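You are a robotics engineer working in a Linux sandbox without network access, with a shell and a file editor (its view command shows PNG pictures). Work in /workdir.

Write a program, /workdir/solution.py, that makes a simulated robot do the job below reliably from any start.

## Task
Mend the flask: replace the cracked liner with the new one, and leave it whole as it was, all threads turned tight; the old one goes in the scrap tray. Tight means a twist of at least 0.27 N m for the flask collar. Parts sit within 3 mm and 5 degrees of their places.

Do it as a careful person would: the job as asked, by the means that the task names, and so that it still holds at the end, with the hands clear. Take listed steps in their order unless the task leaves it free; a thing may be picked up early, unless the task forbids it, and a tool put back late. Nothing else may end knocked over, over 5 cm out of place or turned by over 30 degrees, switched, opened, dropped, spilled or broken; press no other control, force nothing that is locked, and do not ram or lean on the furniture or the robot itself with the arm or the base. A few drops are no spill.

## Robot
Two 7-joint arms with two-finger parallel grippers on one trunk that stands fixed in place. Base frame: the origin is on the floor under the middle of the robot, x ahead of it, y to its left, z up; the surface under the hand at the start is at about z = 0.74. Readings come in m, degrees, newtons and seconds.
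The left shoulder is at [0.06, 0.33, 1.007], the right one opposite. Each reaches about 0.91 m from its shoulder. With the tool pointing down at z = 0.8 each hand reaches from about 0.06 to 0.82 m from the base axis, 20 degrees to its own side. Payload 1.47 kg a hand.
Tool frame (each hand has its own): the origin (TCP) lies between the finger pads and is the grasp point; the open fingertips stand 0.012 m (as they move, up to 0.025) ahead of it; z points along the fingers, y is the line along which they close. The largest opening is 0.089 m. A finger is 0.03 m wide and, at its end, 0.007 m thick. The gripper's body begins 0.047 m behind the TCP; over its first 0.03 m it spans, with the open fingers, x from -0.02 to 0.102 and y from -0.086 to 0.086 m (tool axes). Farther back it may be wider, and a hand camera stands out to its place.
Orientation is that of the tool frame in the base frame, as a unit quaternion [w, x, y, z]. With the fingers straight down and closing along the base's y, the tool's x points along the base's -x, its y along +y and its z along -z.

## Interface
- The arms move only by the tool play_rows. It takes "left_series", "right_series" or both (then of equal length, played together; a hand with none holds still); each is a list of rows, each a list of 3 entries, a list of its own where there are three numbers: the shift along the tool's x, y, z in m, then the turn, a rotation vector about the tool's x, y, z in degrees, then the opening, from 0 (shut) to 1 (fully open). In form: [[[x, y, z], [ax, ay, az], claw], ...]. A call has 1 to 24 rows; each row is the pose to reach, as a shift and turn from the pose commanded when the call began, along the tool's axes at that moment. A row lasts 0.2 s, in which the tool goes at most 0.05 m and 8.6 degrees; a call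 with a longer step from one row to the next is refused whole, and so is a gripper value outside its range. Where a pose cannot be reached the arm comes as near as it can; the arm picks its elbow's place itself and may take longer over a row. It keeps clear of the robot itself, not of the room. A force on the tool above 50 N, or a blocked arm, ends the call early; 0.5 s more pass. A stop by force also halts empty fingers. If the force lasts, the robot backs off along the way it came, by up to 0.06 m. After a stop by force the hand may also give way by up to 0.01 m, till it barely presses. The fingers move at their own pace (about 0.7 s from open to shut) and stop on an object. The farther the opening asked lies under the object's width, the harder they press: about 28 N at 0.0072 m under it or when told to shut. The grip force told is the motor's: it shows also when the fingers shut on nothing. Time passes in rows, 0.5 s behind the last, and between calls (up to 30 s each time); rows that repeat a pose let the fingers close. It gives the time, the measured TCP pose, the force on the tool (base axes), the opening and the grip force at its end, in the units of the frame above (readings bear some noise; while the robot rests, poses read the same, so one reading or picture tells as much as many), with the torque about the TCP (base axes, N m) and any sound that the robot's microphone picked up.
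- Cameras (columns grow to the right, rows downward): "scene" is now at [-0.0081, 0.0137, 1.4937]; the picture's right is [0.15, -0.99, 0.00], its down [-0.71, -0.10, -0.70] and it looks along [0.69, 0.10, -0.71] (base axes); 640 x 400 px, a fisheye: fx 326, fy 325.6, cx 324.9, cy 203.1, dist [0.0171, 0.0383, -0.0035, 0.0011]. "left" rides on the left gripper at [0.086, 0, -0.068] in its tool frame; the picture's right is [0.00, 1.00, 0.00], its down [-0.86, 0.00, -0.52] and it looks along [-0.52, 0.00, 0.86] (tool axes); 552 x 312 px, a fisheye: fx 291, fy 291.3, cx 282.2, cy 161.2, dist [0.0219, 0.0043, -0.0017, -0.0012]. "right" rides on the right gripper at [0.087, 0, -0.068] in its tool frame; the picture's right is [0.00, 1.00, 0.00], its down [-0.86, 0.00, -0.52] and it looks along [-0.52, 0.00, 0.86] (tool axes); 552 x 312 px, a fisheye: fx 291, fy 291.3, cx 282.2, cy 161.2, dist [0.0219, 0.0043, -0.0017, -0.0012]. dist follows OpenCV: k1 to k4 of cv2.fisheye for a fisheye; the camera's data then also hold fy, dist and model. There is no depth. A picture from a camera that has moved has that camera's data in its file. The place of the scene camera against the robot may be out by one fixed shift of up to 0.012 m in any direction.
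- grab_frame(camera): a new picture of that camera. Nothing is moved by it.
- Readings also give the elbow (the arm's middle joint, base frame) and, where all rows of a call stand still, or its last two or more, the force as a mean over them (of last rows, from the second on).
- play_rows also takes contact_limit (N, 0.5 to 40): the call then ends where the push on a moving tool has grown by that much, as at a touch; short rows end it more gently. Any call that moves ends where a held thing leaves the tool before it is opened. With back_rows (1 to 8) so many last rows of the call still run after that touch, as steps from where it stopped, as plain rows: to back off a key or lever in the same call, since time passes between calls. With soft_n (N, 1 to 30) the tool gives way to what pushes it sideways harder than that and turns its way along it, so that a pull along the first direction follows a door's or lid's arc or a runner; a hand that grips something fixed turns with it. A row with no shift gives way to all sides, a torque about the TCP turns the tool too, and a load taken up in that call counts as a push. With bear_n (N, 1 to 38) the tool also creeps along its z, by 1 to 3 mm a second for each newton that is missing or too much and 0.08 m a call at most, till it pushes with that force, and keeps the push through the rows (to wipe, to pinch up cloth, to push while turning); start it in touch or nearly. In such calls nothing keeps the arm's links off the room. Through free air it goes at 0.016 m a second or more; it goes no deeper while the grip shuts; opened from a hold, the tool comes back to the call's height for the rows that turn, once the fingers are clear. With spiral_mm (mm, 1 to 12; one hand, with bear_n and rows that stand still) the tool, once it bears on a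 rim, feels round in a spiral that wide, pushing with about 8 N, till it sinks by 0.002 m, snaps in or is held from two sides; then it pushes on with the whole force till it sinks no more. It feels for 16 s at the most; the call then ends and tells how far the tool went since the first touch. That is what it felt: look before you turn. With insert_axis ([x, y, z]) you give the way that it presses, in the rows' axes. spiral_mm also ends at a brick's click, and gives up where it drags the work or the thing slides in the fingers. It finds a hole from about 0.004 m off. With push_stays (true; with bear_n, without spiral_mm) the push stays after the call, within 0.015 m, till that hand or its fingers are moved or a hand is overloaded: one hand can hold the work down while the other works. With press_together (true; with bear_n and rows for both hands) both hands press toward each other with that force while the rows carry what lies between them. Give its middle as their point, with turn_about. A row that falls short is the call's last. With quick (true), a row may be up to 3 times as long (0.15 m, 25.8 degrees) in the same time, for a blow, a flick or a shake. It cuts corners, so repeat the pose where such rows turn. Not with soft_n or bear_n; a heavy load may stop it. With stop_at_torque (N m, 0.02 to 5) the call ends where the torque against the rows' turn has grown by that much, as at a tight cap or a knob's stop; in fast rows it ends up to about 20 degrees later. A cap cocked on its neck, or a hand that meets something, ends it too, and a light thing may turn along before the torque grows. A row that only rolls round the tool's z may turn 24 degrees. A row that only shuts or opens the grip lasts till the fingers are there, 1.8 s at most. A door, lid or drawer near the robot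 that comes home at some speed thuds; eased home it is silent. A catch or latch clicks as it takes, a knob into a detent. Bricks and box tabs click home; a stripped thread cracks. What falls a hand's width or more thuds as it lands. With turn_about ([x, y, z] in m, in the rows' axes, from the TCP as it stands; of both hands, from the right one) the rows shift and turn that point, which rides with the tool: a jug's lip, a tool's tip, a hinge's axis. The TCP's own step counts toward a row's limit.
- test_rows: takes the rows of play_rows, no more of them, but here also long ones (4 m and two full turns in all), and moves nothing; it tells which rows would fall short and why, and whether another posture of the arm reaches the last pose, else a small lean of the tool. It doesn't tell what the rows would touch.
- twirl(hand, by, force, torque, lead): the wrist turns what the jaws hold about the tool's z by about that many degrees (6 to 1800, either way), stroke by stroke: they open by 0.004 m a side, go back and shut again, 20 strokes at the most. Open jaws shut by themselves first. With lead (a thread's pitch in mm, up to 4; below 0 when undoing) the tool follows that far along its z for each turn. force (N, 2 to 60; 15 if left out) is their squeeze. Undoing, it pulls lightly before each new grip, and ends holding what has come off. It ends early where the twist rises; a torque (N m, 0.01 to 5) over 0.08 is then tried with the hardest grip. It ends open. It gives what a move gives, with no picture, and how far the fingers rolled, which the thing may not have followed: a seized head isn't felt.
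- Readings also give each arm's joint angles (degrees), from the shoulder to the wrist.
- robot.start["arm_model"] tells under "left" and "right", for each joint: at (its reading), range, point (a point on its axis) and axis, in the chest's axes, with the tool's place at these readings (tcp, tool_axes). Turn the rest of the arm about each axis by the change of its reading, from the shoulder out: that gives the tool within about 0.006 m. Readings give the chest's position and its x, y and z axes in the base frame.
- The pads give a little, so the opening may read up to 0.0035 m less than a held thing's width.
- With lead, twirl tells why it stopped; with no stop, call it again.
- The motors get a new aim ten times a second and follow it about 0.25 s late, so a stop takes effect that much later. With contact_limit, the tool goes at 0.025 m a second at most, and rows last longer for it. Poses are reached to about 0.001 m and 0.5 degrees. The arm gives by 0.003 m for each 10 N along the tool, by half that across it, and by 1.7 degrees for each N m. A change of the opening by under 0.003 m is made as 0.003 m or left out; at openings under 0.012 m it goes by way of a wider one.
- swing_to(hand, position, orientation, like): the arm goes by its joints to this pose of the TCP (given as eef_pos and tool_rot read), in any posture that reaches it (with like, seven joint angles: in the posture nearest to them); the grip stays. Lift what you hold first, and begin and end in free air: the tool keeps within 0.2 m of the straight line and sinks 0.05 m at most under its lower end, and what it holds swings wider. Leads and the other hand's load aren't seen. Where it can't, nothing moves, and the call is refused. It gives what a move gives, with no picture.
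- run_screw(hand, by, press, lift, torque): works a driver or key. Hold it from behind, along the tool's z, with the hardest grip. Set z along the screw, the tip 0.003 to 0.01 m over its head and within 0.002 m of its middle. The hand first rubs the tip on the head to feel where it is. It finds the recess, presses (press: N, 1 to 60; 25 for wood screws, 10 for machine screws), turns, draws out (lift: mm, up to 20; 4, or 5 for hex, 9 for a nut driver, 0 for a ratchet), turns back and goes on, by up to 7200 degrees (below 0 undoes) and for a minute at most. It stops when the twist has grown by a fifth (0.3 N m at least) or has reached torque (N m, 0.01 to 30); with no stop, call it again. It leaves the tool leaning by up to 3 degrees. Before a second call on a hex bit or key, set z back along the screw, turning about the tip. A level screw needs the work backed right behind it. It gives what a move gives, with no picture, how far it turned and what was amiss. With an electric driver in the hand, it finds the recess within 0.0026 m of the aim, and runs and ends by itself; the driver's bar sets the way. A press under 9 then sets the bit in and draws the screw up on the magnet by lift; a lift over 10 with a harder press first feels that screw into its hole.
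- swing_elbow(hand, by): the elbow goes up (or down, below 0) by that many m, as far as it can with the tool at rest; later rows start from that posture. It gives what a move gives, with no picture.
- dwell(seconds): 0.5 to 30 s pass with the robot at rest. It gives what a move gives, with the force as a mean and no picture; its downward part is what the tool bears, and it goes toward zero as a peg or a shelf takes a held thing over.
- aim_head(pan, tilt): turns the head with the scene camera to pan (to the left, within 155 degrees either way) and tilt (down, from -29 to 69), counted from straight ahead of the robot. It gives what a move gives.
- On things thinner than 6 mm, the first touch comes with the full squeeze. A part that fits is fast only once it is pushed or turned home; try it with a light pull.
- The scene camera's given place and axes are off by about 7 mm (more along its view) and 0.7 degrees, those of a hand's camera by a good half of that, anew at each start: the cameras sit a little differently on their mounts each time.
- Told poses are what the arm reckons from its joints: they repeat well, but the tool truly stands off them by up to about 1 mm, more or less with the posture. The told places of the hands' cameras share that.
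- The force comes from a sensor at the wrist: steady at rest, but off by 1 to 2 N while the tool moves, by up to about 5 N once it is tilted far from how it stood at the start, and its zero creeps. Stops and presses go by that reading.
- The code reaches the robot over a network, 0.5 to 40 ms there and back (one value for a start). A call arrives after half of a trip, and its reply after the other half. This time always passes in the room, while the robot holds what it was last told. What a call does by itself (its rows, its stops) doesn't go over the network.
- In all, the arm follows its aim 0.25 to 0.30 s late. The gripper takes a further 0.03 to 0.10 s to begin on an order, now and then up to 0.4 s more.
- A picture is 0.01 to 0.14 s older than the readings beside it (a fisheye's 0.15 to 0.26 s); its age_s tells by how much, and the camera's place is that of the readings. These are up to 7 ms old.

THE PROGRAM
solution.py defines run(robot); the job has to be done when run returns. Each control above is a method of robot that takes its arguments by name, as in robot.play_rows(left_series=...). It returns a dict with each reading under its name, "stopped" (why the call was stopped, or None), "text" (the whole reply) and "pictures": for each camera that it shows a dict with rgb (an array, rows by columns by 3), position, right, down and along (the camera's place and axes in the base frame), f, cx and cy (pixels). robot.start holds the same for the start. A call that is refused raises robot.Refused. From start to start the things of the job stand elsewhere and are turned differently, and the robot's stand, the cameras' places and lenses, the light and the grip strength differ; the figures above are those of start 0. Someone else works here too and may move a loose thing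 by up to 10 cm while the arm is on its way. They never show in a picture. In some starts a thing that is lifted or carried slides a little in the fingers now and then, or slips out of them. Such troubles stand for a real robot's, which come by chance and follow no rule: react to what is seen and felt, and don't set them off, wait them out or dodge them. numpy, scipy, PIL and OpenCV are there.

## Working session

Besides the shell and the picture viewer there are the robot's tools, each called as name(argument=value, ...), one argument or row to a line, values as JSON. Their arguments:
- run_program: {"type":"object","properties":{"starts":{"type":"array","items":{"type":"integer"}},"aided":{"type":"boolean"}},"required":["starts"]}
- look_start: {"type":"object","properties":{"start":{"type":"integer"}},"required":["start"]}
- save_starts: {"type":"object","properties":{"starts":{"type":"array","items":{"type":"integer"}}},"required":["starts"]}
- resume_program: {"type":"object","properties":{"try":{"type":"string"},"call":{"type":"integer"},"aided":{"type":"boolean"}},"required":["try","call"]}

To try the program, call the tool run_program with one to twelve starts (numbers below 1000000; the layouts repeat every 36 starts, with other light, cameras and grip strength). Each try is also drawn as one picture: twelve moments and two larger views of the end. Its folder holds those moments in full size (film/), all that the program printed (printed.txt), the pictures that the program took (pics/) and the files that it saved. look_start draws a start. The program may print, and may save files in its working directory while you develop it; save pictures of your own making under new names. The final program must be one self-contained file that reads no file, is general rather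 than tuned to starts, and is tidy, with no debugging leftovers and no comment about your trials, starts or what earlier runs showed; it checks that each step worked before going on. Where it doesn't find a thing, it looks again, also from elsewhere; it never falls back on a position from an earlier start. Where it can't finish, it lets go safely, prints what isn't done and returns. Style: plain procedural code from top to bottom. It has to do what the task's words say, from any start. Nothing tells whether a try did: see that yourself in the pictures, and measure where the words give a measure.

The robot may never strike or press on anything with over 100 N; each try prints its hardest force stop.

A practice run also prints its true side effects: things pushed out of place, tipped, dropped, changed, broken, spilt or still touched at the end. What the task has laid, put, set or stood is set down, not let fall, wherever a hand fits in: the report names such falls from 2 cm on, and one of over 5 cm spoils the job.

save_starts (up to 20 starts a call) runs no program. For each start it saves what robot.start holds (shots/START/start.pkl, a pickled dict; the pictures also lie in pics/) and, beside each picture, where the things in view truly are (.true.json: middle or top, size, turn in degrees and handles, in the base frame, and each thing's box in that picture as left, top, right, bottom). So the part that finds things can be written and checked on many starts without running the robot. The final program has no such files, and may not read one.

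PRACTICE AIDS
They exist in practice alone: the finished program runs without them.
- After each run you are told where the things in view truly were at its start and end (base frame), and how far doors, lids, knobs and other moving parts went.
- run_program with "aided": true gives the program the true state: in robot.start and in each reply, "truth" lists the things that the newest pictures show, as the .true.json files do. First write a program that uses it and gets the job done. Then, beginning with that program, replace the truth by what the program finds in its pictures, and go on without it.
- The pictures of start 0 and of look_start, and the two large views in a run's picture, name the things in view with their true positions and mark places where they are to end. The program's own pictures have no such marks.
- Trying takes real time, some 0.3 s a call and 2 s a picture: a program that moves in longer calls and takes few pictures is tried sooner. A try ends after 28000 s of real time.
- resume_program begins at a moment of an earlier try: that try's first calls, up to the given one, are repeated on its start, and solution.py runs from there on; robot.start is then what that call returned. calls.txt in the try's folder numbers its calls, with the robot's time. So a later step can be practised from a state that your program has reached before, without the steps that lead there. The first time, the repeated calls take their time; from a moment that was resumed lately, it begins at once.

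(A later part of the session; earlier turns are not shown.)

```bash
cd /workdir; cat src/g_job.py
```

```text
# ---------------------------------------------------------------- the survey

def fold_away(hand):
    if hand == 'left':
        return swing('left', np.array([0.22, 0.68, 1.15]), pointing(335), [-65, -20, 0, 110, 0, 90, -90])
    return swing('right', np.array([0.30, -0.55, 1.15]), pointing(137), [-40, -20, 0, 110, 0, 90, -170])


def look_down(x, y):
    """A picture straight down on this point from well above everything."""
    travel(np.array([x - 0.04, y, 1.13]), pointing(0, 31))
    return look('left')


def survey():
    """Finds the flask, the tray, the new liner and the bare table."""
    fold_away('left')
    fold_away('right')
    now.reading = now.robot.aim_head(pan=12, tilt=52)
    scene = look('scene')
    views = [look_down(x, y) for x, y in ((0.42, 0.52), (0.66, 0.52), (0.66, 0.25), (0.42, 0.16))]
    now.flask, score = search([scene], WHOLE, np.array([0.6, 0.05, TABLE]), 0.45)
    if score < 0.5:
        raise Stuck('the flask was not found')
    now.tray = find_tray(scene, now.flask)
    now.places['new liner'], score = search(views, ['liner'], np.array([0.64, 0.38, TABLE + 0.001]), 0.28, [now.flask])
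    now.bare = bare_table(views[0], np.array([0.42, 0.52, TABLE])) | bare_table(views[3], np.array([0.40, 0.16, TABLE]))
    now.handle = handle_bearing([(v, search([v], WHOLE, now.flask, 0.03)[0]) for v in (scene, views[2], views[3])])
    travel(np.array([0.40, 0.52, 1.13]), pointing(0, 31))


# ---------------------------------------------------------------- the right hand and the shell

def side_to_come_from():
    """The bearing from which the right hand reaches the flask and stays clear of its handle."""
    natural = outward(now.flask, 'right') + 180
    return min((natural + d for d in range(-30, 31) if abs(wrap(natural + d - now.handle)) >= 90),
               key=lambda d: abs(d - natural))


def spot_flask(camera):
    view = look(camera)
    for radius in (0.02, 0.15):
        origin, score = search([view], WHOLE, now.flask, radius)
        if score > 0.35:
            return view, origin
    raise Stuck('the flask is not where it was seen')


def wrist_is_up():
    joints = now.reading['right_joint angles']
    return joints[5] > 0 and abs(joints[6]) > 75


def reach_for_shell():
    """Brings the open right hand down beside the flask; on the way it learns how its camera sits."""
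    now.side = side_to_come_from()
    above = at_height(now.flask + 0.11 * heading(now.side), 1.07)
    if not (swing('right', above, sideways(now.side, 22), SIDE_POSTURE) and wrist_is_up()):
        raise Stuck('the right hand does not reach the flask')
    sightings = []
    for veer, z, roll in ((0, 0.92, 10), (22, 0.91, -45), (0, 0.88, 0)):
        side = now.side + veer
        move('right', at_height(now.flask + 0.105 * heading(side), z), sideways(side) @ turn([0, 0, roll]))
        sightings.append(spot_flask('right'))
    views, origins = zip(*sightings)
    now.mount['right'], now.flask = mounting_error(views, WHOLE, origins)
    front = at_height(now.flask + 0.075 * heading(now.side), SIDE_GRIP)
    move('right', front + UP * 0.02, sideways(now.side, -DIP))
    if not move('right', front, touch=5, step=0.004):
        raise Stuck('something is in the way of the right hand')
    now.flask = spot_flask('right')[1]
    move('right', at_height(now.flask + 0.065 * heading(now.side), SIDE_GRIP))


def close_on_shell(dip):
    short = 0.002 + 0.0006 * dip
    if not move('right', at_height(now.flask + short * heading(now.side), SIDE_GRIP), sideways(now.side, -dip),
                touch=3, step=0.004):
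        raise Stuck('the right hand touched the flask too early')
    grip('right', 0)
    if abs(width('right') - 0.0794) > 0.003:
        raise Stuck('the right hand did not get the shell')
    now.held['right'] = SimpleNamespace(thing='shell', width=width('right'), offset=now.flask - tool('right')[0])


def carry_flask(to, side):
    """Carries the flask just above the table and sets it down."""
    over_tray = from_tray(np.linspace(now.flask, to, 20)).min() < 0.06
    lift = UP * (0.04 if over_tray else 0.018)
    hand = at_height(to + 0.006 * heading(side), SIDE_GRIP)
    shift_by('right', lift, step=0.01)
    if not move('right', hand + lift, sideways(side, -DIP), step=0.02):
        raise Stuck('the flask could not be carried')
    if move('right', hand - UP * 0.012, step=0.002, touch=3):
        raise Stuck('the flask found no table under it')
    release('right', WIDE)
    now.flask, now.handle, now.side = at_height(to, TABLE), now.handle + side - now.side, side
    now.flask = search([look('right')], WHOLE, now.flask, 0.005)[0]


def set_up_flask():
    reach_for_shell()
    close_on_shell(DIP)
    now.home, now.home_side = now.flask, now.side
    spot = work_spot(now.flask)
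    carry_flask(spot, outward(spot, 'right') + 180)
    close_on_shell(0)
    now.stack = ['shell', 'liner', 'seal', 'collar', 'stopper', 'cup']


def put_flask_back():
    rise_to(1.1)
    travel(np.array([0.40, 0.50, 1.13]), pointing(0, 31))
    release('right', WIDE)
    close_on_shell(DIP)
    carry_flask(now.home, now.home_side)
    move('right', at_height(now.flask + 0.075 * heading(now.side), SIDE_GRIP + 0.003), step=0.01)
    move('right', at_height(now.flask + 0.11 * heading(now.side), 0.90), step=0.02)
    move('right', at_height(now.flask + 0.11 * heading(now.side), 1.07), sideways(now.side, 22))
    fold_away('right')


def note_flask(origin=None):
    """Keeps the flask's place up to date: from a new measurement, or from how the right hand has given way."""
    held = now.held['right']
    if origin is not None:
        held.offset = origin - tool('right')[0]
    now.flask = at_height(tool('right')[0] + held.offset, TABLE)


def calibrate_left():
    sightings = []
    for roll, z in ((150, 1.02), (60, 1.02), (-30, 1.02), (-120, 1.02), (-120, 1.10), (60, 1.10)):
        travel(at_height(now.flask, z), pointing(outward(now.flask) + roll))
        view = look('left')
        sightings.append((view, search([view], WHOLE, now.flask, 0.02)[0]))
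    views, origins = zip(*sightings)
    now.mount['left'], origin = mounting_error(views, WHOLE, origins)
    note_flask(origin)


# ---------------------------------------------------------------- the left hand and the loose parts

def hand_pose(thing, origin):
    """The left hand's orientation for taking or standing a thing here."""
    if part_of(thing) == 'liner':
        return pointing(outward(origin), LEAN)
    return pointing(now.side if apart(origin, now.flask) < 0.02 else hand_bearing(thing, origin)[0])


def go_over(thing, origin, R):
    """Brings the left hand, with what it holds, over everything else to above a thing's place."""
    hang = ways(thing).grip - extent(thing)[1] if now.held['left'] else 0.03
    z = TABLE + (0.155 if hang > 0.1 else 0.24) + hang
    rise_to(z)
    travel(at_height(origin, z), R)


def close_on(thing, origin, R):
    """Lowers the open left hand around a thing and grips it. Tells whether it has it."""
    way = ways(thing)
    at = origin + UP * way.grip + way.beside * R[:, 1]
    move('left', at + UP * 0.04, R)
    if not move('left', at, touch=3, step=0.004):
        return False
    grip('left', 0)
    if abs(width('left') - way.width) > 0.0045:
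        grip('left', way.gape)
        return False
    p, R = tool('left')
    inside = (origin - p) @ R * [1, 0, 1] - [0, width('left') / 2 - 0.0214 if way.beside else 0, 0]
    now.held['left'] = SimpleNamespace(thing=thing, width=width('left'), origin=inside, axis=UP @ R)
    return True


def see_held():
    """Measures how the part sits in the left hand. Gives its origin and axis as they stand now."""
    held = now.held['left']
    names, height = [part_of(held.thing)], ways(held.thing).grip - 0.015
    view = look('left')
    p, R = view.tool
    level, across = frame(held.axis, np.array([1.0, 0, 0])), 0.001 if ways(held.thing).beside else 0.0005

    def pose(x):
        axis = turn([0, x[3], 0]) @ held.axis
        return p + R @ (held.origin + level @ x[:3] + height * (held.axis - axis)), R @ axis

    def scored(start, spread):
        x = start + fit(lambda d: [(view, names, *pose(start + d), ())], spread, (5, 3, 2))
        return match(view, outline(names, *pose(x), view.eye))[0], x

    shifts = np.mgrid[-14:15, :1, -14:15].reshape(3, -1).T * 0.0012
    slid = []
    for tilt in (-16, -8, 0, 8, 16):
        scores = match(view, outline(names, *pose(np.array([0, 0, 0, tilt])), view.eye), shifts @ (R @ level).T, 1.5)
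        slid.append(scored(np.array([*shifts[scores.argmax()], tilt]), [0.004, across, 0.004, 3]))
    kept, slid = scored(np.zeros(4), [0.003, across, 1e-5, 0.01]), max(slid, key=lambda r: r[0])
    held.tried = kept, slid
    held.score, x = slid if slid[0] > kept[0] + 0.08 else kept
    origin, axis = pose(x)
    held.origin, held.axis = (origin - p) @ R * [1, ways(held.thing).beside != 0, 1], axis @ R
    return p + R @ held.origin, axis


def held_origin():
    p, R = tool('left')
    return p + R @ now.held['left'].origin


def line_up(target):
    """Moves the left hand so that the held part stands upright with its origin at the target."""
    see_held()
    held, R = now.held['left'], now.aim['left'][1]
    R = turn(np.degrees(np.cross(R @ held.axis, UP))) @ R
    return move('left', target - R @ held.origin, R, step=0.01)


def stand(thing, origin):
    """Sets the held thing down with its origin here, by touch, and lets go."""
    R = hand_pose(thing, origin)
    go_over(thing, origin, R)
    move('left', origin + UP * (ways(thing).grip + 0.045), R, step=0.03)
    line_up(origin + UP * 0.012)
    if shift_by('left', -UP * 0.03, step=0.0015, touch=2) or see_held()[0][2] > origin[2] + 0.008:
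        raise Stuck('the %s found nothing to stand on' % thing)
    now.places[thing] = at_height(held_origin(), origin[2])
    release('left', ways(thing).gape)
    shift_by('left', UP * 0.06, step=0.02)


def locate(thing):
    """Looks at a standing thing from just above it till the hand is over it."""
    names, height = [part_of(thing)], ways(thing).grip
    for _ in range(4):
        origin = now.places[thing]
        R = hand_pose(thing, origin)
        if apart(now.aim['left'][0], origin) > 0.01:
            go_over(thing, origin, R)
        move('left', origin + UP * (height + 0.06), R)
        found, score = search([look('left')], names, origin, 0.01)
        if score < 0.3:
            move('left', origin + UP * (height + 0.16), R)
            found, score = search([look('left')], names, origin, 0.13)
        now.places[thing] = found
        if apart(found, origin) < 0.012 and score >= 0.3:
            return found, R
    raise Stuck('the %s was not found' % thing)


def fetch(thing):
    for _ in range(3):
        grip('left', max(ways(thing).gape, 0.06))
        origin, R = locate(thing)
        grip('left', ways(thing).gape)
        if close_on(thing, origin, R):
            del now.places[thing]
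            shift_by('left', UP * 0.02, step=0.005)
            return
        shift_by('left', UP * 0.06)
    raise Stuck('the %s could not be picked up' % thing)


def see_top(names, floor=TABLE + 0.115):
    """The origin of these topmost parts of the flask, seen by the left hand from above."""
    view = look('left')
    view.floor = floor
    shift = fit(lambda s: [(view, names, now.flask + [*s, 0], UP, now.stack)], [0.002, 0.002], (5, 3, 2))
    return now.flask + [*shift, 0]


# ---------------------------------------------------------------- taking the flask apart

def take_off(thing):
    """Takes the topmost part off the flask and stands it on the table."""
    way = ways(thing)
    R = hand_pose(thing, now.flask)
    grip('left', way.gape)
    go_over(thing, now.flask, R)
    move('left', now.flask + UP * (way.grip + 0.05))
    note_flask()
    if thing == 'collar':
        note_flask(see_top(['collar']))
    if not close_on(thing, now.flask, R):
        raise Stuck('the %s could not be gripped' % thing)
    if thing == 'collar':
        unscrew()
    shift_by('left', UP * 0.012, step=0.002)
    shift_by('left', UP * (way.entry - 0.002), step=0.008)
    now.stack.remove(part_of(thing))
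    stand(thing, parking_spot(thing))


def unscrew():
    for _ in range(3):
        now.reading = now.robot.twirl(hand='left', by=-1500, force=25, lead=-3)
        now.aim['left'] = tool('left')
        if 'come off' in now.reading['text']:
            return
    raise Stuck('the collar did not come off')


def right_to(z, back, lift=0, **options):
    """Moves the right hand to a height, so far short of the flask's axis."""
    R = sideways(now.side, lift)
    return move('right', at_height(now.flask, z) - back * R[:, 2], R, **options)


def take_seal_off():
    """The seal squashes in a grip once it is off the neck, so it has to leave the neck held by its wall. The right
    hand slides it up round a left finger that stands on the neck and holds the liner down."""
    way, R = ways('seal'), pointing(now.side + 90)
    note_flask()
    shell = now.held['right']
    grip('left', 0.06)
    go_over('seal', now.flask, R)
    release('right', WIDE)
    right_to(SIDE_GRIP, 0.075)
    right_to(TABLE + 0.173, 0.075, 15)
    grip('right', 0.065)
    if not right_to(TABLE + 0.173, 0.012, 15, touch=2, step=0.004):
        raise Stuck('the right hand did not get to the seal')
    grip('right', 0.0395)
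    move('left', now.flask + UP * (way.grip + 0.06) + way.beside * R[:, 1])
    neck = see_top(['liner'], TABLE + 0.18)
    grip('left', way.gape)
    at = neck + UP * (way.grip + way.rest) + way.beside * R[:, 1]
    move('left', at + UP * 0.008, step=0.01)
    move('left', at - UP * 0.006, step=0.001, touch=2)
    shift_by('right', UP * 0.005, step=0.001)
    shift_by('right', UP * 0.015, step=0.002, touch=5)
    grip('left', 0)
    look('left')
    release('right', 0.065)
    p, R = tool('left')
    now.held['left'] = SimpleNamespace(thing='seal', width=width('left'), axis=UP @ R,
                                       origin=np.array([0, 0.0214 - width('left') / 2, way.grip]))
    right_to(TABLE + 0.193, 0.075, 15)
    shift_by('left', UP * 0.02, step=0.003)
    grip('right', WIDE)
    right_to(SIDE_GRIP, 0.075)
    close_on_shell(0)
    now.stack.remove('seal')
    stand('seal', parking_spot('seal'))


# ---------------------------------------------------------------- building it up

def put_on(thing):
    """Fetches a part, lowers it into its place in the flask and makes it fast."""
    way = ways(thing)
    fetch(thing)
    note_flask()
    target = now.neck if thing == 'seal' else now.flask
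    go_over(thing, target, hand_pose(thing, now.flask))
    for _ in range(3):
        move('left', at_height(now.aim['left'][0], TABLE + way.grip + way.entry + 0.02), step=0.01)
        line_up(target + UP * (way.entry + 0.004))
        if lower_in(thing):
            break
    else:
        raise Stuck('the %s did not go in' % thing)
    if thing == 'collar':
        screw_tight()
    release('left', way.gape)
    now.stack.append(part_of(thing))
    if abs(press_top(thing)) > 0.002:
        raise Stuck('the %s does not sit in its place' % thing)
    move('left', now.flask + UP * (way.grip + 0.05), pointing(now.side), step=0.02)
    grip('left', 0.07)
    if thing == 'new liner':
        now.neck = see_top(['liner'])
    if thing == 'collar':
        note_flask(see_top(['collar']))


def lower_in(thing):
    """Lowers the lined-up part, feeling round if it meets a rim. Tells whether it went down to its rest."""
    way = ways(thing)

    def sink():
        depth = held_origin()[2] - TABLE - way.rest
        shift_by('left', -UP * (depth + 0.005), step=0.003, touch=3)
        return held_origin()[2] - TABLE < way.rest + 0.003

    if sink():
        return True
    if thing == 'seal':
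        return False
    down = (-UP @ now.aim['left'][1]).tolist()
    now.reading = now.robot.play_rows(left_series=[[[0, 0, 0], [0, 0, 0], 0]] * 4, bear_n=8, spiral_mm=5, insert_axis=down)
    now.aim['left'] = tool('left')[0], now.aim['left'][1]
    check_hold('left')
    return sink()


def press_top(thing):
    """Presses on a part's top with the fingertips. Gives how far above its proper height it is."""
    way = ways(thing)
    top = now.flask + UP * (extent(thing)[2] + finger_reach(way.span))
    move('left', at_height(now.aim['left'][0], top[2] + 0.02), step=0.01)
    move('left', at_height(now.neck if thing == 'seal' else top, top[2] + 0.02), pointing(now.side))
    grip('left', way.span)
    if shift_by('left', -UP * 0.025, step=0.002, touch=3):
        return -0.005
    if way.push > 3:
        now.reading = now.robot.play_rows(left_series=[[[0, 0, 0], [0, 0, 0], way.span / WIDE]] * 8, bear_n=way.push)
        now.aim['left'] = tool('left')[0], now.aim['left'][1]
    return tool('left')[0][2] - top[2]


def screw_tight():
    now.held['left'] = None
    for _ in range(4):
        now.reading = now.robot.twirl(hand='left', by=1500, force=25, lead=3, torque=0.42)
        now.aim['left'] = tool('left')
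        if 'torque asked' in now.reading['text'] and twist_held() > 0.33:
            return
    raise Stuck('the collar did not get tight')


def twist_held():
    """Tries the collar with a slow turn in the hardest grip. Gives the twist (N m) that it stands."""
    grip('left', 0)
    pause()
    slack = now.reading['left_wrist_torque'][2]
    now.reading = now.robot.play_rows(left_series=[[[0, 0, 0], [0, 0, 0.4 * k], 0] for k in range(1, 25)],
                                      stop_at_torque=0.36)
    twist = now.reading['left_wrist_torque'][2] - slack
    grip('left', ways('collar').gape)
    now.aim['left'] = tool('left')
    return twist


def scrap_old_liner():
    fetch('old liner')
    middle, degrees, _ = now.tray
    spots = middle + np.linspace(-0.07, 0.07, 15)[:, None] * heading(degrees)
    reach = np.linalg.norm((spots - SHOULDER['left'])[:, :2], axis=1)
    spot = spots[(np.abs(np.linspace(-0.07, 0.07, 15)) + 10 * np.maximum(reach - 0.72, 0)).argmin()]
    z = TABLE + 0.155 + 0.183
    rise_to(z)
    way = np.array([min(now.flask[0] - 0.16, 0.45), now.flask[1], z])
    travel(way, pointing(outward(way), LEAN))
    stand('old liner', at_height(spot, TABLE + 0.004 - 0.008))
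    rise_to(1.08)
    travel(np.array([0.40, 0.40, 1.13]), pointing(0, 31))


def run(robot):
    hands = ('left', 'right')
    now.robot, now.reading = robot, robot.start
    now.aim = {hand: tool(hand) for hand in hands}
    now.opening = {hand: WIDE for hand in hands}
    now.held = {hand: None for hand in hands}
    now.mount = {hand: np.zeros(6) for hand in hands}
    now.places = {}
    try:
        survey()
        set_up_flask()
        calibrate_left()
        for thing in ('cup', 'stopper', 'collar'):
            take_off(thing)
        take_seal_off()
        take_off('old liner')
        for thing in ('new liner', 'seal', 'collar', 'stopper', 'cup'):
            put_on(thing)
        put_flask_back()
        scrap_old_liner()
        print('done')
    except (Stuck, Lost) as trouble:
        print('Not done:', repr(trouble))
```

```bash
cd /workdir; cat dev/hooks.py dev/shim.py; cat dev/off.py; ls runs | tail -20; cat tmp/lg.sh tmp/sub.py
```

```text
_wrap('look', lambda r, c: _log('   look v%d' % _D.n, 'L', now.reading['left_eef_pos'], width('left'), now.reading['left_force'], 'R', now.reading['right_eef_pos'], width('right'), now.reading['right_force'], *[_D.truth.get(k, {}).get(f) for k in ('neck seal', 'cracked liner') for f in ('centre', 'tilt')]) if _ins.stack(0)[2].function == 'take_seal_off' else None)
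for _n in ('survey', 'set_up_flask', 'calibrate_left', 'take_off', 'take_seal_off', 'put_on', 'put_flask_back', 'scrap_old_liner', 'stand', 'carry_flask'): _before(_n)
def _h_search(r, views, names, middle, radius, *a):
    key = names[-1]
    if key == 'liner': key = min(('old liner', 'new liner'), key=lambda k: 9 if _true(k) is None else apart(_true(k), r[0]))
    _log('   search v%d' % _D.n, names[-1], len(views), radius, np.round(r[0], 4), 'score %.2f' % r[1], _err(key, r[0]))
_wrap('search', _h_search)
_wrap('mounting_error', lambda r, *a: _log('   mount', np.round(r[0][:3] * 1000, 1), np.round(r[0][3:], 2), r[1], _err('cup', r[1])))
def _h_held(r):
    h = now.held['left']; f = lambda t: '%.2f %s' % (t[0], np.round(t[1] * [1000, 1000, 1000, 1], 1))
    _log('   held v%d' % _D.n, h.thing, 'kept', f(h.tried[0]), 'slid', f(h.tried[1]), 'SLID' * int(h.score != h.tried[0][0]), _err(h.thing, *r))
_wrap('see_held', _h_held)
_wrap('see_top', lambda r, n, *a: _log('   see_top v%d' % _D.n, n, 'shift', np.round((r - now.flask) * 1000, 1), _err('new liner' if n == ['liner'] and 'seal' not in now.stack else n[0], r)))
_wrap('handle_bearing', lambda r, *a: _log('   handle', r, 'true', (_D.truth.get('flask shell', {}).get('yaw', -181) + 180)))
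_wrap('find_tray', lambda r, *a: _log('   tray', r))
_wrap('close_on', lambda r, *a: _log('   close_on', r, width('left'), now.reading['left_gripper_force'], np.round(now.reading['left_joint angles']), now.reading['left_force']))
_wrap('close_on_shell', lambda r, d: _log('   shell', width('right'), round(now.side), np.round(now.reading['right_joint angles'])))
_wrap('put_on', lambda r, t: (look('left'), _log('   placed', t, _err(t, now.flask), _D.truth.get(_TN[t], {}).get('foot_top_z'))))
_wrap('swing', lambda r, h, *a: _log('   swing', r, h, np.round(now.reading[h + '_joint angles'])) if not r else None)
_wrap('twist_held', lambda r: _log('   twist', r))
_wrap('load', lambda r: _log('   load', r))
_wrap('lower_in', lambda r, t: _log('   lower_in', r, np.round((held_origin() - now.flask) * 1000, 1)))
_wrap('press_top', lambda r, t: _log('   press_top %.1f' % (r * 1000), now.reading['left_force']))
for _n in ('unscrew', 'screw_tight', 'stand'): _wrap(_n, lambda r, *a: _log('   q', np.round(now.reading['left_joint angles'])))
for _n in ('survey', 'set_up_flask', 'calibrate_left', 'take_off', 'take_seal_off', 'put_on', 'put_flask_back', 'scrap_old_liner'): _stage(_n)


# ================= DEV SHIM (not part of the final program)
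import pickle as _pk, inspect as _ins, traceback as _tb
np.set_printoptions(precision=4, suppress=True, linewidth=200)
_D = SimpleNamespace(n=0, truth={}, log=[], calls=0)
_TN = {'shell': 'flask shell', 'collar': 'flask collar', 'cup': 'flask cup', 'stopper': 'stopper', 'seal': 'neck seal', 'old liner': 'cracked liner', 'new liner': 'new liner', 'liner': 'cracked liner'}
def _log(*a):
    _D.log.append('%5.0f #%d ' % (now.reading['t'] if hasattr(now, 'reading') else 0, _D.calls) + ' '.join(str(x) for x in a))
def _true(key):
    t = _D.truth.get(_TN[key])
    if t is None or 'centre' not in t: return None
    pr = np.array(PARTS[key.split()[-1]]['profile']); c = np.array(t['centre'], float)
    if key == 'shell': c = c + 0.022 * heading(t['yaw'])
    return at_height(c, (t['centre'][2] + sum(t['foot_top_z'])) / 3 - (pr[0, 1] + pr[-1, 1]) / 2000)
def _err(key, p, axis=UP):
    t = _true(key); pr = np.array(PARTS[key.split()[-1]]['profile']); mid = (pr[0, 1] + pr[-1, 1]) / 2000
    return 'no truth' if t is None else 'err %s tilt %s' % (np.round((p + mid * (axis - UP) - t) * 1000, 1), _D.truth[_TN[key]].get('tilt'))
class _Robot:
    def __init__(s, r): s.r = r; s.start = {**RESUME['start'], **r.start} if RESUME else r.start; s.Refused = r.Refused
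    def __getattr__(s, k):
        f = getattr(s.r, k)
        def g(**kw):
            who = [x.function for x in _ins.stack(0)[1:6] if not x.function.startswith('_') and x.function != 'w']
            try: r = f(**kw)
            except s.r.Refused as e:
                _log('REFUSED', k, who, str(e)[:200], kw.get('position')); raise
            _D.calls += 1
            if k == 'grab_frame':
                _D.truth = {}
                for t in r.get('truth') or []: _D.truth.setdefault(t['name'], {}).update(t)
                _D.n += 1; pic = r['pictures'][kw['camera']]
                st = {a: getattr(now, a, None) for a in ('flask', 'stack', 'places', 'side', 'handle', 'mount')}
                st['held'] = vars(now.held['left']) if now.held['left'] else None
                if SAVE: _pk.dump(dict(pic=pic, r={a: v for a, v in now.reading.items() if a not in ('pictures', 'truth')}, truth=r.get('truth'), cam=kw['camera'], who=who, state=st), open('v%03d.pkl' % _D.n, 'wb'))
            else:
                x = [l for l in r['text'].split('\n') if not l.startswith(('t:', 'left', 'right', 'chest', 'head pan', 'truth'))]
                x = [l.replace('the force on the tool changed by as much as was asked', 'TOUCH').replace('; the call ended there', '').replace("; the commanded pose now lies on the row's line, as far along as the tool got", '')[:260] for l in x if l]
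                if x and x[0].endswith('TOUCH') and len(x) == 1: _log('   touch', who[1:3], r['left_eef_pos' if 'left' in x[0] else 'right_eef_pos'])
                elif x: _log('  ', k, who[:3], x, 'L', r['left_eef_pos'], 'w', r['left_gripper_width'], 'R', r['right_eef_pos'])
            return r
        return g
def _wrap(name, after):
    f = globals()[name]
    def w(*a, **k):
        r = f(*a, **k)
        try: after(r, *a, **k)
        except Exception as e: _log('HOOK', name, repr(e))
        return r
    globals()[name] = w
def _before(name):
    f = globals()[name]
    def w(*a, **k):
        _log('==', name, *[np.round(x, 3) if isinstance(x, np.ndarray) else x for x in a]); return f(*a, **k)
    globals()[name] = w
def _stage(name):
    f = globals()[name]
    def w(*a, **k):
        if _D.depth: return f(*a, **k)
        _D.stage += 1
        if RESUME and _D.stage < RESUME['stage']: return
        if RESUME and _D.stage == RESUME['stage']:
            vars(now).update(RESUME['now']); _D.calls = RESUME['calls']; now.robot.start = RESUME['start']; _D.n = RESUME['n']
        st = {a: v for a, v in vars(now).items() if a not in ('robot', 'reading')}
        _pk.dump(dict(now=st, stage=_D.stage, calls=_D.calls, n=_D.n, start={a: v for a, v in now.robot.start.items() if a not in ('pictures', 'truth')}), open('state_%d.pkl' % _D.calls, 'wb'))
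        _D.depth += 1
        try: return f(*a, **k)
        finally: _D.depth -= 1
    globals()[name] = w
_D.depth = _D.stage = 0
if RESUME:
    import zlib as _z, base64 as _b
    RESUME = _pk.loads(_z.decompress(_b.b64decode(RESUME)))
exec(_HOOKS)
_run = run
def run(robot):
    try: _run(_Robot(robot))
    except Exception: _log(_tb.format_exc()); print(_tb.format_exc()[-200:])
    open('log.txt', 'w').write('\n'.join(_D.log) + '\n')
# offline harness
import pickle, glob, sys
for f in ('a_head', 'b_parts', 'c_vision', 'd_find'): exec(open('/workdir/src/%s.py' % f).read())
np.set_printoptions(precision=4, suppress=True, linewidth=200)
TN = {'shell': 'flask shell', 'collar': 'flask collar', 'cup': 'flask cup', 'stopper': 'stopper', 'seal': 'neck seal', 'old': 'cracked liner', 'new': 'new liner'}
def toolpose(r, h):
    w, x, y, z = r[h + '_tool_rot']
    return np.array(r[h + '_eef_pos'], float), Rotation.from_quat([x, y, z, w]).as_matrix()
def loadv(f, cam=None):
    d = pickle.load(open(f, 'rb')); pic = d['pic']; r = d['r']
    if cam is None:
        cam = d.get('cam') or ('scene' if pic['rgb'].shape[0] == 400 else min(('left', 'right'), key=lambda h: np.linalg.norm(np.array(r[h + '_eef_pos']) - pic['position'] + toolpose(r, h)[1] @ [0.086, 0, -0.068])))
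    v = develop(pic) if cam == 'scene' else develop(pic, toolpose(r, cam), r[cam + '_gripper_width'])
    v.cam = cam; v.raw = pic['rgb']; v.truth = {}; v.file = f; v.r = r; v.extra = d
    for t in d.get('truth') or []: v.truth.setdefault(t['name'], {}).update(t)
    return v
def true_origin(v, key):
    t = v.truth.get(TN[key])
    if t is None or 'centre' not in t: return None
    name = 'liner' if key in ('old', 'new') else key
    pr = np.array(PARTS[name]['profile'])
    c = np.array(t['centre'], float)
    if key == 'shell': c = c + 0.022 * heading(t['yaw'])
    zc = (t['centre'][2] + t['foot_top_z'][0] + t['foot_top_z'][1]) / 3
    return at_height(c, zc - (pr[0, 1] + pr[-1, 1]) / 2000)
def draw(v, shapes, sc=3, crop=True, pad=25):
    im = cv2.resize(v.raw[:, :, ::-1], None, fx=sc, fy=sc, interpolation=cv2.INTER_CUBIC)
    al = []
    for s in shapes:
        uv = pixels(v, s[0]); ok = in_sight(v, s[0]); al.append(uv[ok])
        for (a, b), o in zip(uv, ok):
            cv2.circle(im, (int((a + 0.5) * sc), int((b + 0.5) * sc)), 1, (0, 255, 0) if o else (255, 0, 255), -1)
    if crop and len(np.concatenate(al)):
        al = np.concatenate(al); lo = np.maximum(al.min(0) - pad, 0) * sc; hi = (al.max(0) + pad) * sc
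        im = im[int(lo[1]):int(hi[1]), int(lo[0]):int(hi[0])]
    return im
def sheet(ims, out='/workdir/tmp/m.png', width=1900):
    rows, row, w = [], [], 0
    for i in ims:
        if w + i.shape[1] > width and row: rows.append(row); row, w = [], 0
        row.append(i); w += i.shape[1]
    rows.append(row)
    H = sum(max(i.shape[0] for i in r) for r in rows); W = np.zeros((H, max(sum(i.shape[1] for i in r) for r in rows), 3), np.uint8); y = 0
    for r in rows:
        x = 0
        for i in r: W[y:y + i.shape[0], x:x + i.shape[1]] = i; x += i.shape[1]
        y += max(i.shape[0] for i in r)
    cv2.imwrite(out, W)
def label(im, s):
    im = np.ascontiguousarray(im); cv2.putText(im, s, (3, 13), 0, 0.45, (0, 255, 255), 1); return im
037_start2
037_start3
037_start4
037_start6
038_start2
039_start2
040_start2
041_start2
042_start0
042_start1
042_start10
042_start11
042_start12
042_start3
042_start4
042_start5
042_start6
042_start7
042_start8
042_start9
#!/bin/bash
# lg.sh run [from-pattern] [width]
f=/workdir/runs/$1/log.txt
sed -n "/${2:-.}/,\$p" $f | sed -e "s/play_rows //; s/'//g; s/stopped in row [0-9]* //; s/  */ /g" | cut -c1-${3:-190}
def sub(f, a, b, n=1):
    s = open(f).read(); assert s.count(a) >= 1, (f, a); open(f, 'w').write(s.replace(a, b) if n == 0 else s.replace(a, b, n))
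def block(f, a, b, new):
    s = open(f).read(); i = s.index(a); j = s.index(b, i + 1) if b else len(s); open(f, 'w').write(s[:i] + new + s[j:])
A, B, C, D, E, F, G = ['/workdir/src/%s.py' % n for n in ('a_head', 'b_parts', 'c_vision', 'd_find', 'e_move', 'f_plan', 'g_job')]
H, SH = '/workdir/dev/hooks.py', '/workdir/dev/shim.py'
```

```bash
cd /workdir; ls runs/042_start1 runs/042_start1/film; ls runs/042_start1/pics | head -80; tmp/lg.sh 042_start1 "take_seal_off" 220 | tail -70
```

```text
runs/042_start1:
calls.txt
film
film.png
log.txt
pics
printed.txt
solution.py
state_0.pkl
state_101.pkl
state_125.pkl
state_164.pkl
state_18.pkl
state_43.pkl
state_61.pkl
state_80.pkl
v001.pkl
v002.pkl
v003.pkl
v004.pkl
v005.pkl
v006.pkl
v007.pkl
v008.pkl
v009.pkl
v010.pkl
v011.pkl
v012.pkl
v013.pkl
v014.pkl
v015.pkl
v016.pkl
v017.pkl
v018.pkl
v019.pkl
v020.pkl
v021.pkl
v022.pkl
v023.pkl
v024.pkl
v025.pkl
v026.pkl
v027.pkl

runs/042_start1/film:
00_0s.png
01_14s.png
02_42s.png
03_61s.png
04_78s.png
05_98s.png
06_116s.png
07_138s.png
08_164s.png
09_270s.png
10_318s.png
11_363s.png
000_left.json
000_left.png
000_right.json
000_right.png
000_scene.json
000_scene.png
006_scene.json
006_scene.png
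009_left.json
009_left.png
013_left.json
013_left.png
016_left.json
016_left.png
020_left.json
020_left.png
027_right.json
027_right.png
031_right.json
031_right.png
034_right.json
034_right.png
039_right.json
039_right.png
050_right.json
050_right.png
057_left.json
057_left.png
060_left.json
060_left.png
064_left.json
064_left.png
067_left.json
067_left.png
071_left.json
071_left.png
075_left.json
075_left.png
091_left.json
091_left.png
096_left.json
096_left.png
116_left.json
116_left.png
121_left.json
121_left.png
130_left.json
130_left.png
145_left.json
145_left.png
150_left.json
150_left.png
165_left.json
165_left.png
173_left.json
173_left.png
188_left.json
188_left.png
192_left.json
192_left.png
 288 #125 == take_seal_off
 305 #137 see_top v24 [liner] shift [-0. 0.3 0. ] err [ 1.8 0.1 -0. ] tilt 0
 307 #140 touch [take_seal_off, run] [0.4482, 0.0905, 0.9511]
 316 #145 look v25 L [0.4474, 0.0907, 0.951] 0.0123 [-2.4, -0.2, 1.5] R [0.4305, 0.0719, 0.9299] 0.0431 [1.6, -1.6, 0.5] [0.436, 0.078, 0.923] 0 [0.437, 0.08, 0.837] 0
 328 #152 shell 0.0796 227 [-25. 66. 56. 140. 154. 70. 132.]
 328 #152 == stand seal [0.388 0.336 0.582]
 337 #158 held v26 seal kept 0.78 [-0.4 -1. -0. 0. ] slid 0.79 [-0.9 -1.2 -0.9 1. ] err [0.2 0.7 0.2] tilt 0
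 339 #160 touch [shift_by, stand] [0.3741, 0.3272, 0.774]
 343 #162 held v27 seal kept 0.79 [ 0.1 -0.1 -0. 0. ] slid 0.81 [-0.5 -0.2 -0.9 0.4] err [0.5 0.7 0.5] tilt 0
 345 #164 q [ -4. -17. 5. 159. 2. 38. 120.]
 345 #164 == take_off old liner
 363 #172 close_on False 0.0581 0.1 [ 35. -15. -1. 152. -1. 14. 2.] [0.3, -0.3, 0.1]
```

```bash
cd /workdir; cat tmp/mont.py; python3 tmp/mont.py tmp/m.png 2 1.5 runs/042_start1/pics/192_left.png runs/042_start1/film/11_363s.png runs/042_start5/film/11_*.png runs/042_start11/film/11_*.png; tail -14 runs/042_start1/calls.txt | cut -c1-250; for s in 5 11 0; do tmp/lg.sh 042_start$s "take_seal_off" 200 | head -14; done
```

```text
import sys,cv2,numpy as np
# usage: mont.py out cols scale files...
out,cols,sc=sys.argv[1],int(sys.argv[2]),float(sys.argv[3])
ims=[]
for f in sys.argv[4:]:
    im=cv2.imread(f)
    if im is None: print('missing',f); continue
    im=cv2.resize(im,None,fx=sc,fy=sc,interpolation=cv2.INTER_CUBIC if sc>1 else cv2.INTER_AREA)
    cv2.putText(im,'/'.join(f.split('/')[-2:])[-36:],(4,14),0,0.45,(0,255,255),1)
    ims.append(im)
h=max(i.shape[0] for i in ims); w=max(i.shape[1] for i in ims)
W=np.zeros((h*((len(ims)+cols-1)//cols),w*cols,3),np.uint8)
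for k,i in enumerate(ims): W[k//cols*h:k//cols*h+i.shape[0],k%cols*w:k%cols*w+i.shape[1]]=i
cv2.imwrite(out,W)
159 339.2 s play_rows
160 341.8 s play_rows
161 342.8 s dwell
162 342.8 s grab_frame
163 344.1 s play_rows
164 345.3 s play_rows
165 346.4 s play_rows
166 348.0 s play_rows
167 351.1 s swing_to
168 351.9 s play_rows
169 352.6 s play_rows
170 355.2 s play_rows
171 360.8 s play_rows
172 362.6 s play_rows
 288 #125 == take_seal_off
 304 #137 see_top v24 [liner] shift [ 1.7 -0.3 0. ] err [ 1.5 0.3 -0. ] tilt 0
 308 #140 touch [take_seal_off, run] [0.449, 0.0897, 0.9505]
 316 #145 look v25 L [0.4485, 0.0894, 0.9503] 0.0128 [-2.6, 0.6, 0.2] R [0.4299, 0.0694, 0.9294] 0.0428 [2.1, -1.2, -1.5] [0.437, 0.077, 0.924] 0 [0.436, 0.077, 0.837] 0
 328 #152 shell 0.0792 227 [-16. 56. 51. 141. 157. 75. 143.]
 328 #152 == stand seal [0.612 0.28 0.582]
 334 #157 held v26 seal kept 0.85 [ 1. -1.2 0. -0. ] slid 0.86 [ 1.2 -1.1 0.3 -0.3] err [ 0.3 0.9 -1. ] tilt 0
 336 #159 touch [shift_by, stand] [0.613, 0.2958, 0.7727]
 340 #161 held v27 seal kept 0.74 [-0. -0.3 0. -0. ] slid 0.74 [ 0.1 -0.3 0.2 0. ] err [ 0.3 0.2 -0.8] tilt 0
 342 #163 q [ 10. 25. -6. 107. 4. 48. -4.]
 342 #163 == take_off old liner
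 357 #171 close_on False 0.058 0.1 [ 34. -15. 0. 152. 1. 13. -1.] [0.1, 1.3, 1.3]
 290 #125 == take_seal_off
 308 #137 see_top v24 [liner] shift [1.4 0.1 0. ] err [-0.2 -1.5 -0. ] tilt 0
 311 #140 touch [take_seal_off, run] [0.4461, 0.0889, 0.952]
 319 #145 look v25 L [0.4457, 0.0889, 0.9522] 0.0127 [-2.3, 1.3, 0.9] R [0.427, 0.068, 0.9284] 0.0429 [0.1, 3.7, -2.1] [0.435, 0.077, 0.923] 1 [0.436, 0.079, 0.837] 0
 332 #152 shell 0.0799 227 [-23. 63. 55. 141. 154. 72. 136.]
 332 #152 == stand seal [0.436 0.536 0.582]
 339 #157 held v26 seal kept 0.78 [ 1.3 -1.6 -0. -0. ] slid 0.74 [-0.3 -2. -2.6 1.3] err [ 0.7 -0. 1.2] tilt 1
 341 #159 touch [shift_by, stand] [0.4304, 0.551, 0.7751]
 345 #161 held v27 seal kept 0.75 [-0.4 0.2 -0. -0. ] slid 0.87 [-2. -0.3 -2.4 1. ] SLID err [-0.2 -1.1 -0.8] tilt 0
 347 #163 q [ 2. 6. -32. 135. 4. 40. -16.]
 347 #163 == take_off old liner
 363 #171 close_on False 0.0575 0.0 [ 33. -16. 1. 152. 1. 13. -0.] [0.2, 0.2, -0.1]
 283 #125 == take_seal_off
 300 #137 see_top v24 [liner] shift [1.4 0.3 0. ] err [ 0.1 -0.6 -0. ] tilt 0
 302 #140 touch [take_seal_off, run] [0.4441, 0.0866, 0.9509]
 311 #145 look v25 L [0.4444, 0.087, 0.9512] 0.0119 [0.2, 2.4, 0.3] R [0.4237, 0.0654, 0.9291] 0.0444 [-1.9, -3.5, 0.2] [0.434, 0.076, 0.923] 0 [0.434, 0.076, 0.837] 0
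 323 #152 shell 0.0791 227 [-26. 67. 56. 141. 152. 71. 132.]
 323 #152 == stand seal [0.444 0.424 0.582]
 330 #157 held v26 seal kept 0.75 [ 0.7 -1.1 -0. -0. ] slid 0.74 [-0.3 -1.4 -1.4 0.2] err [ 0.2 -0.7 0.2] tilt 0
 332 #159 touch [shift_by, stand] [0.4396, 0.4397, 0.7741]
 335 #161 held v27 seal kept 0.68 [-0.1 0.2 -0. -0. ] slid 0.65 [-0.9 -0.1 -1.4 0.3] err [ 0.1 -0.8 0.6] tilt 0
 338 #163 q [ 5. -2. -21. 143. -1. 38. -1.]
 338 #163 == take_off old liner
 347 #170 close_on True 0.0329 27.9 [ 33. -16. 2. 152. 2. 13. -1.] [0.3, 0.0, -0.4]
 353 #172 == stand old liner [0.588 0.52 0.732]
 359 #177 held v28 old liner kept 0.57 [ 1. -0.8 -0. -0. ] slid 0.67 [ 0.9 -0.4 -0.1 0.4] SLID err [ 0.6 0.2 -0.3] tilt 0
```

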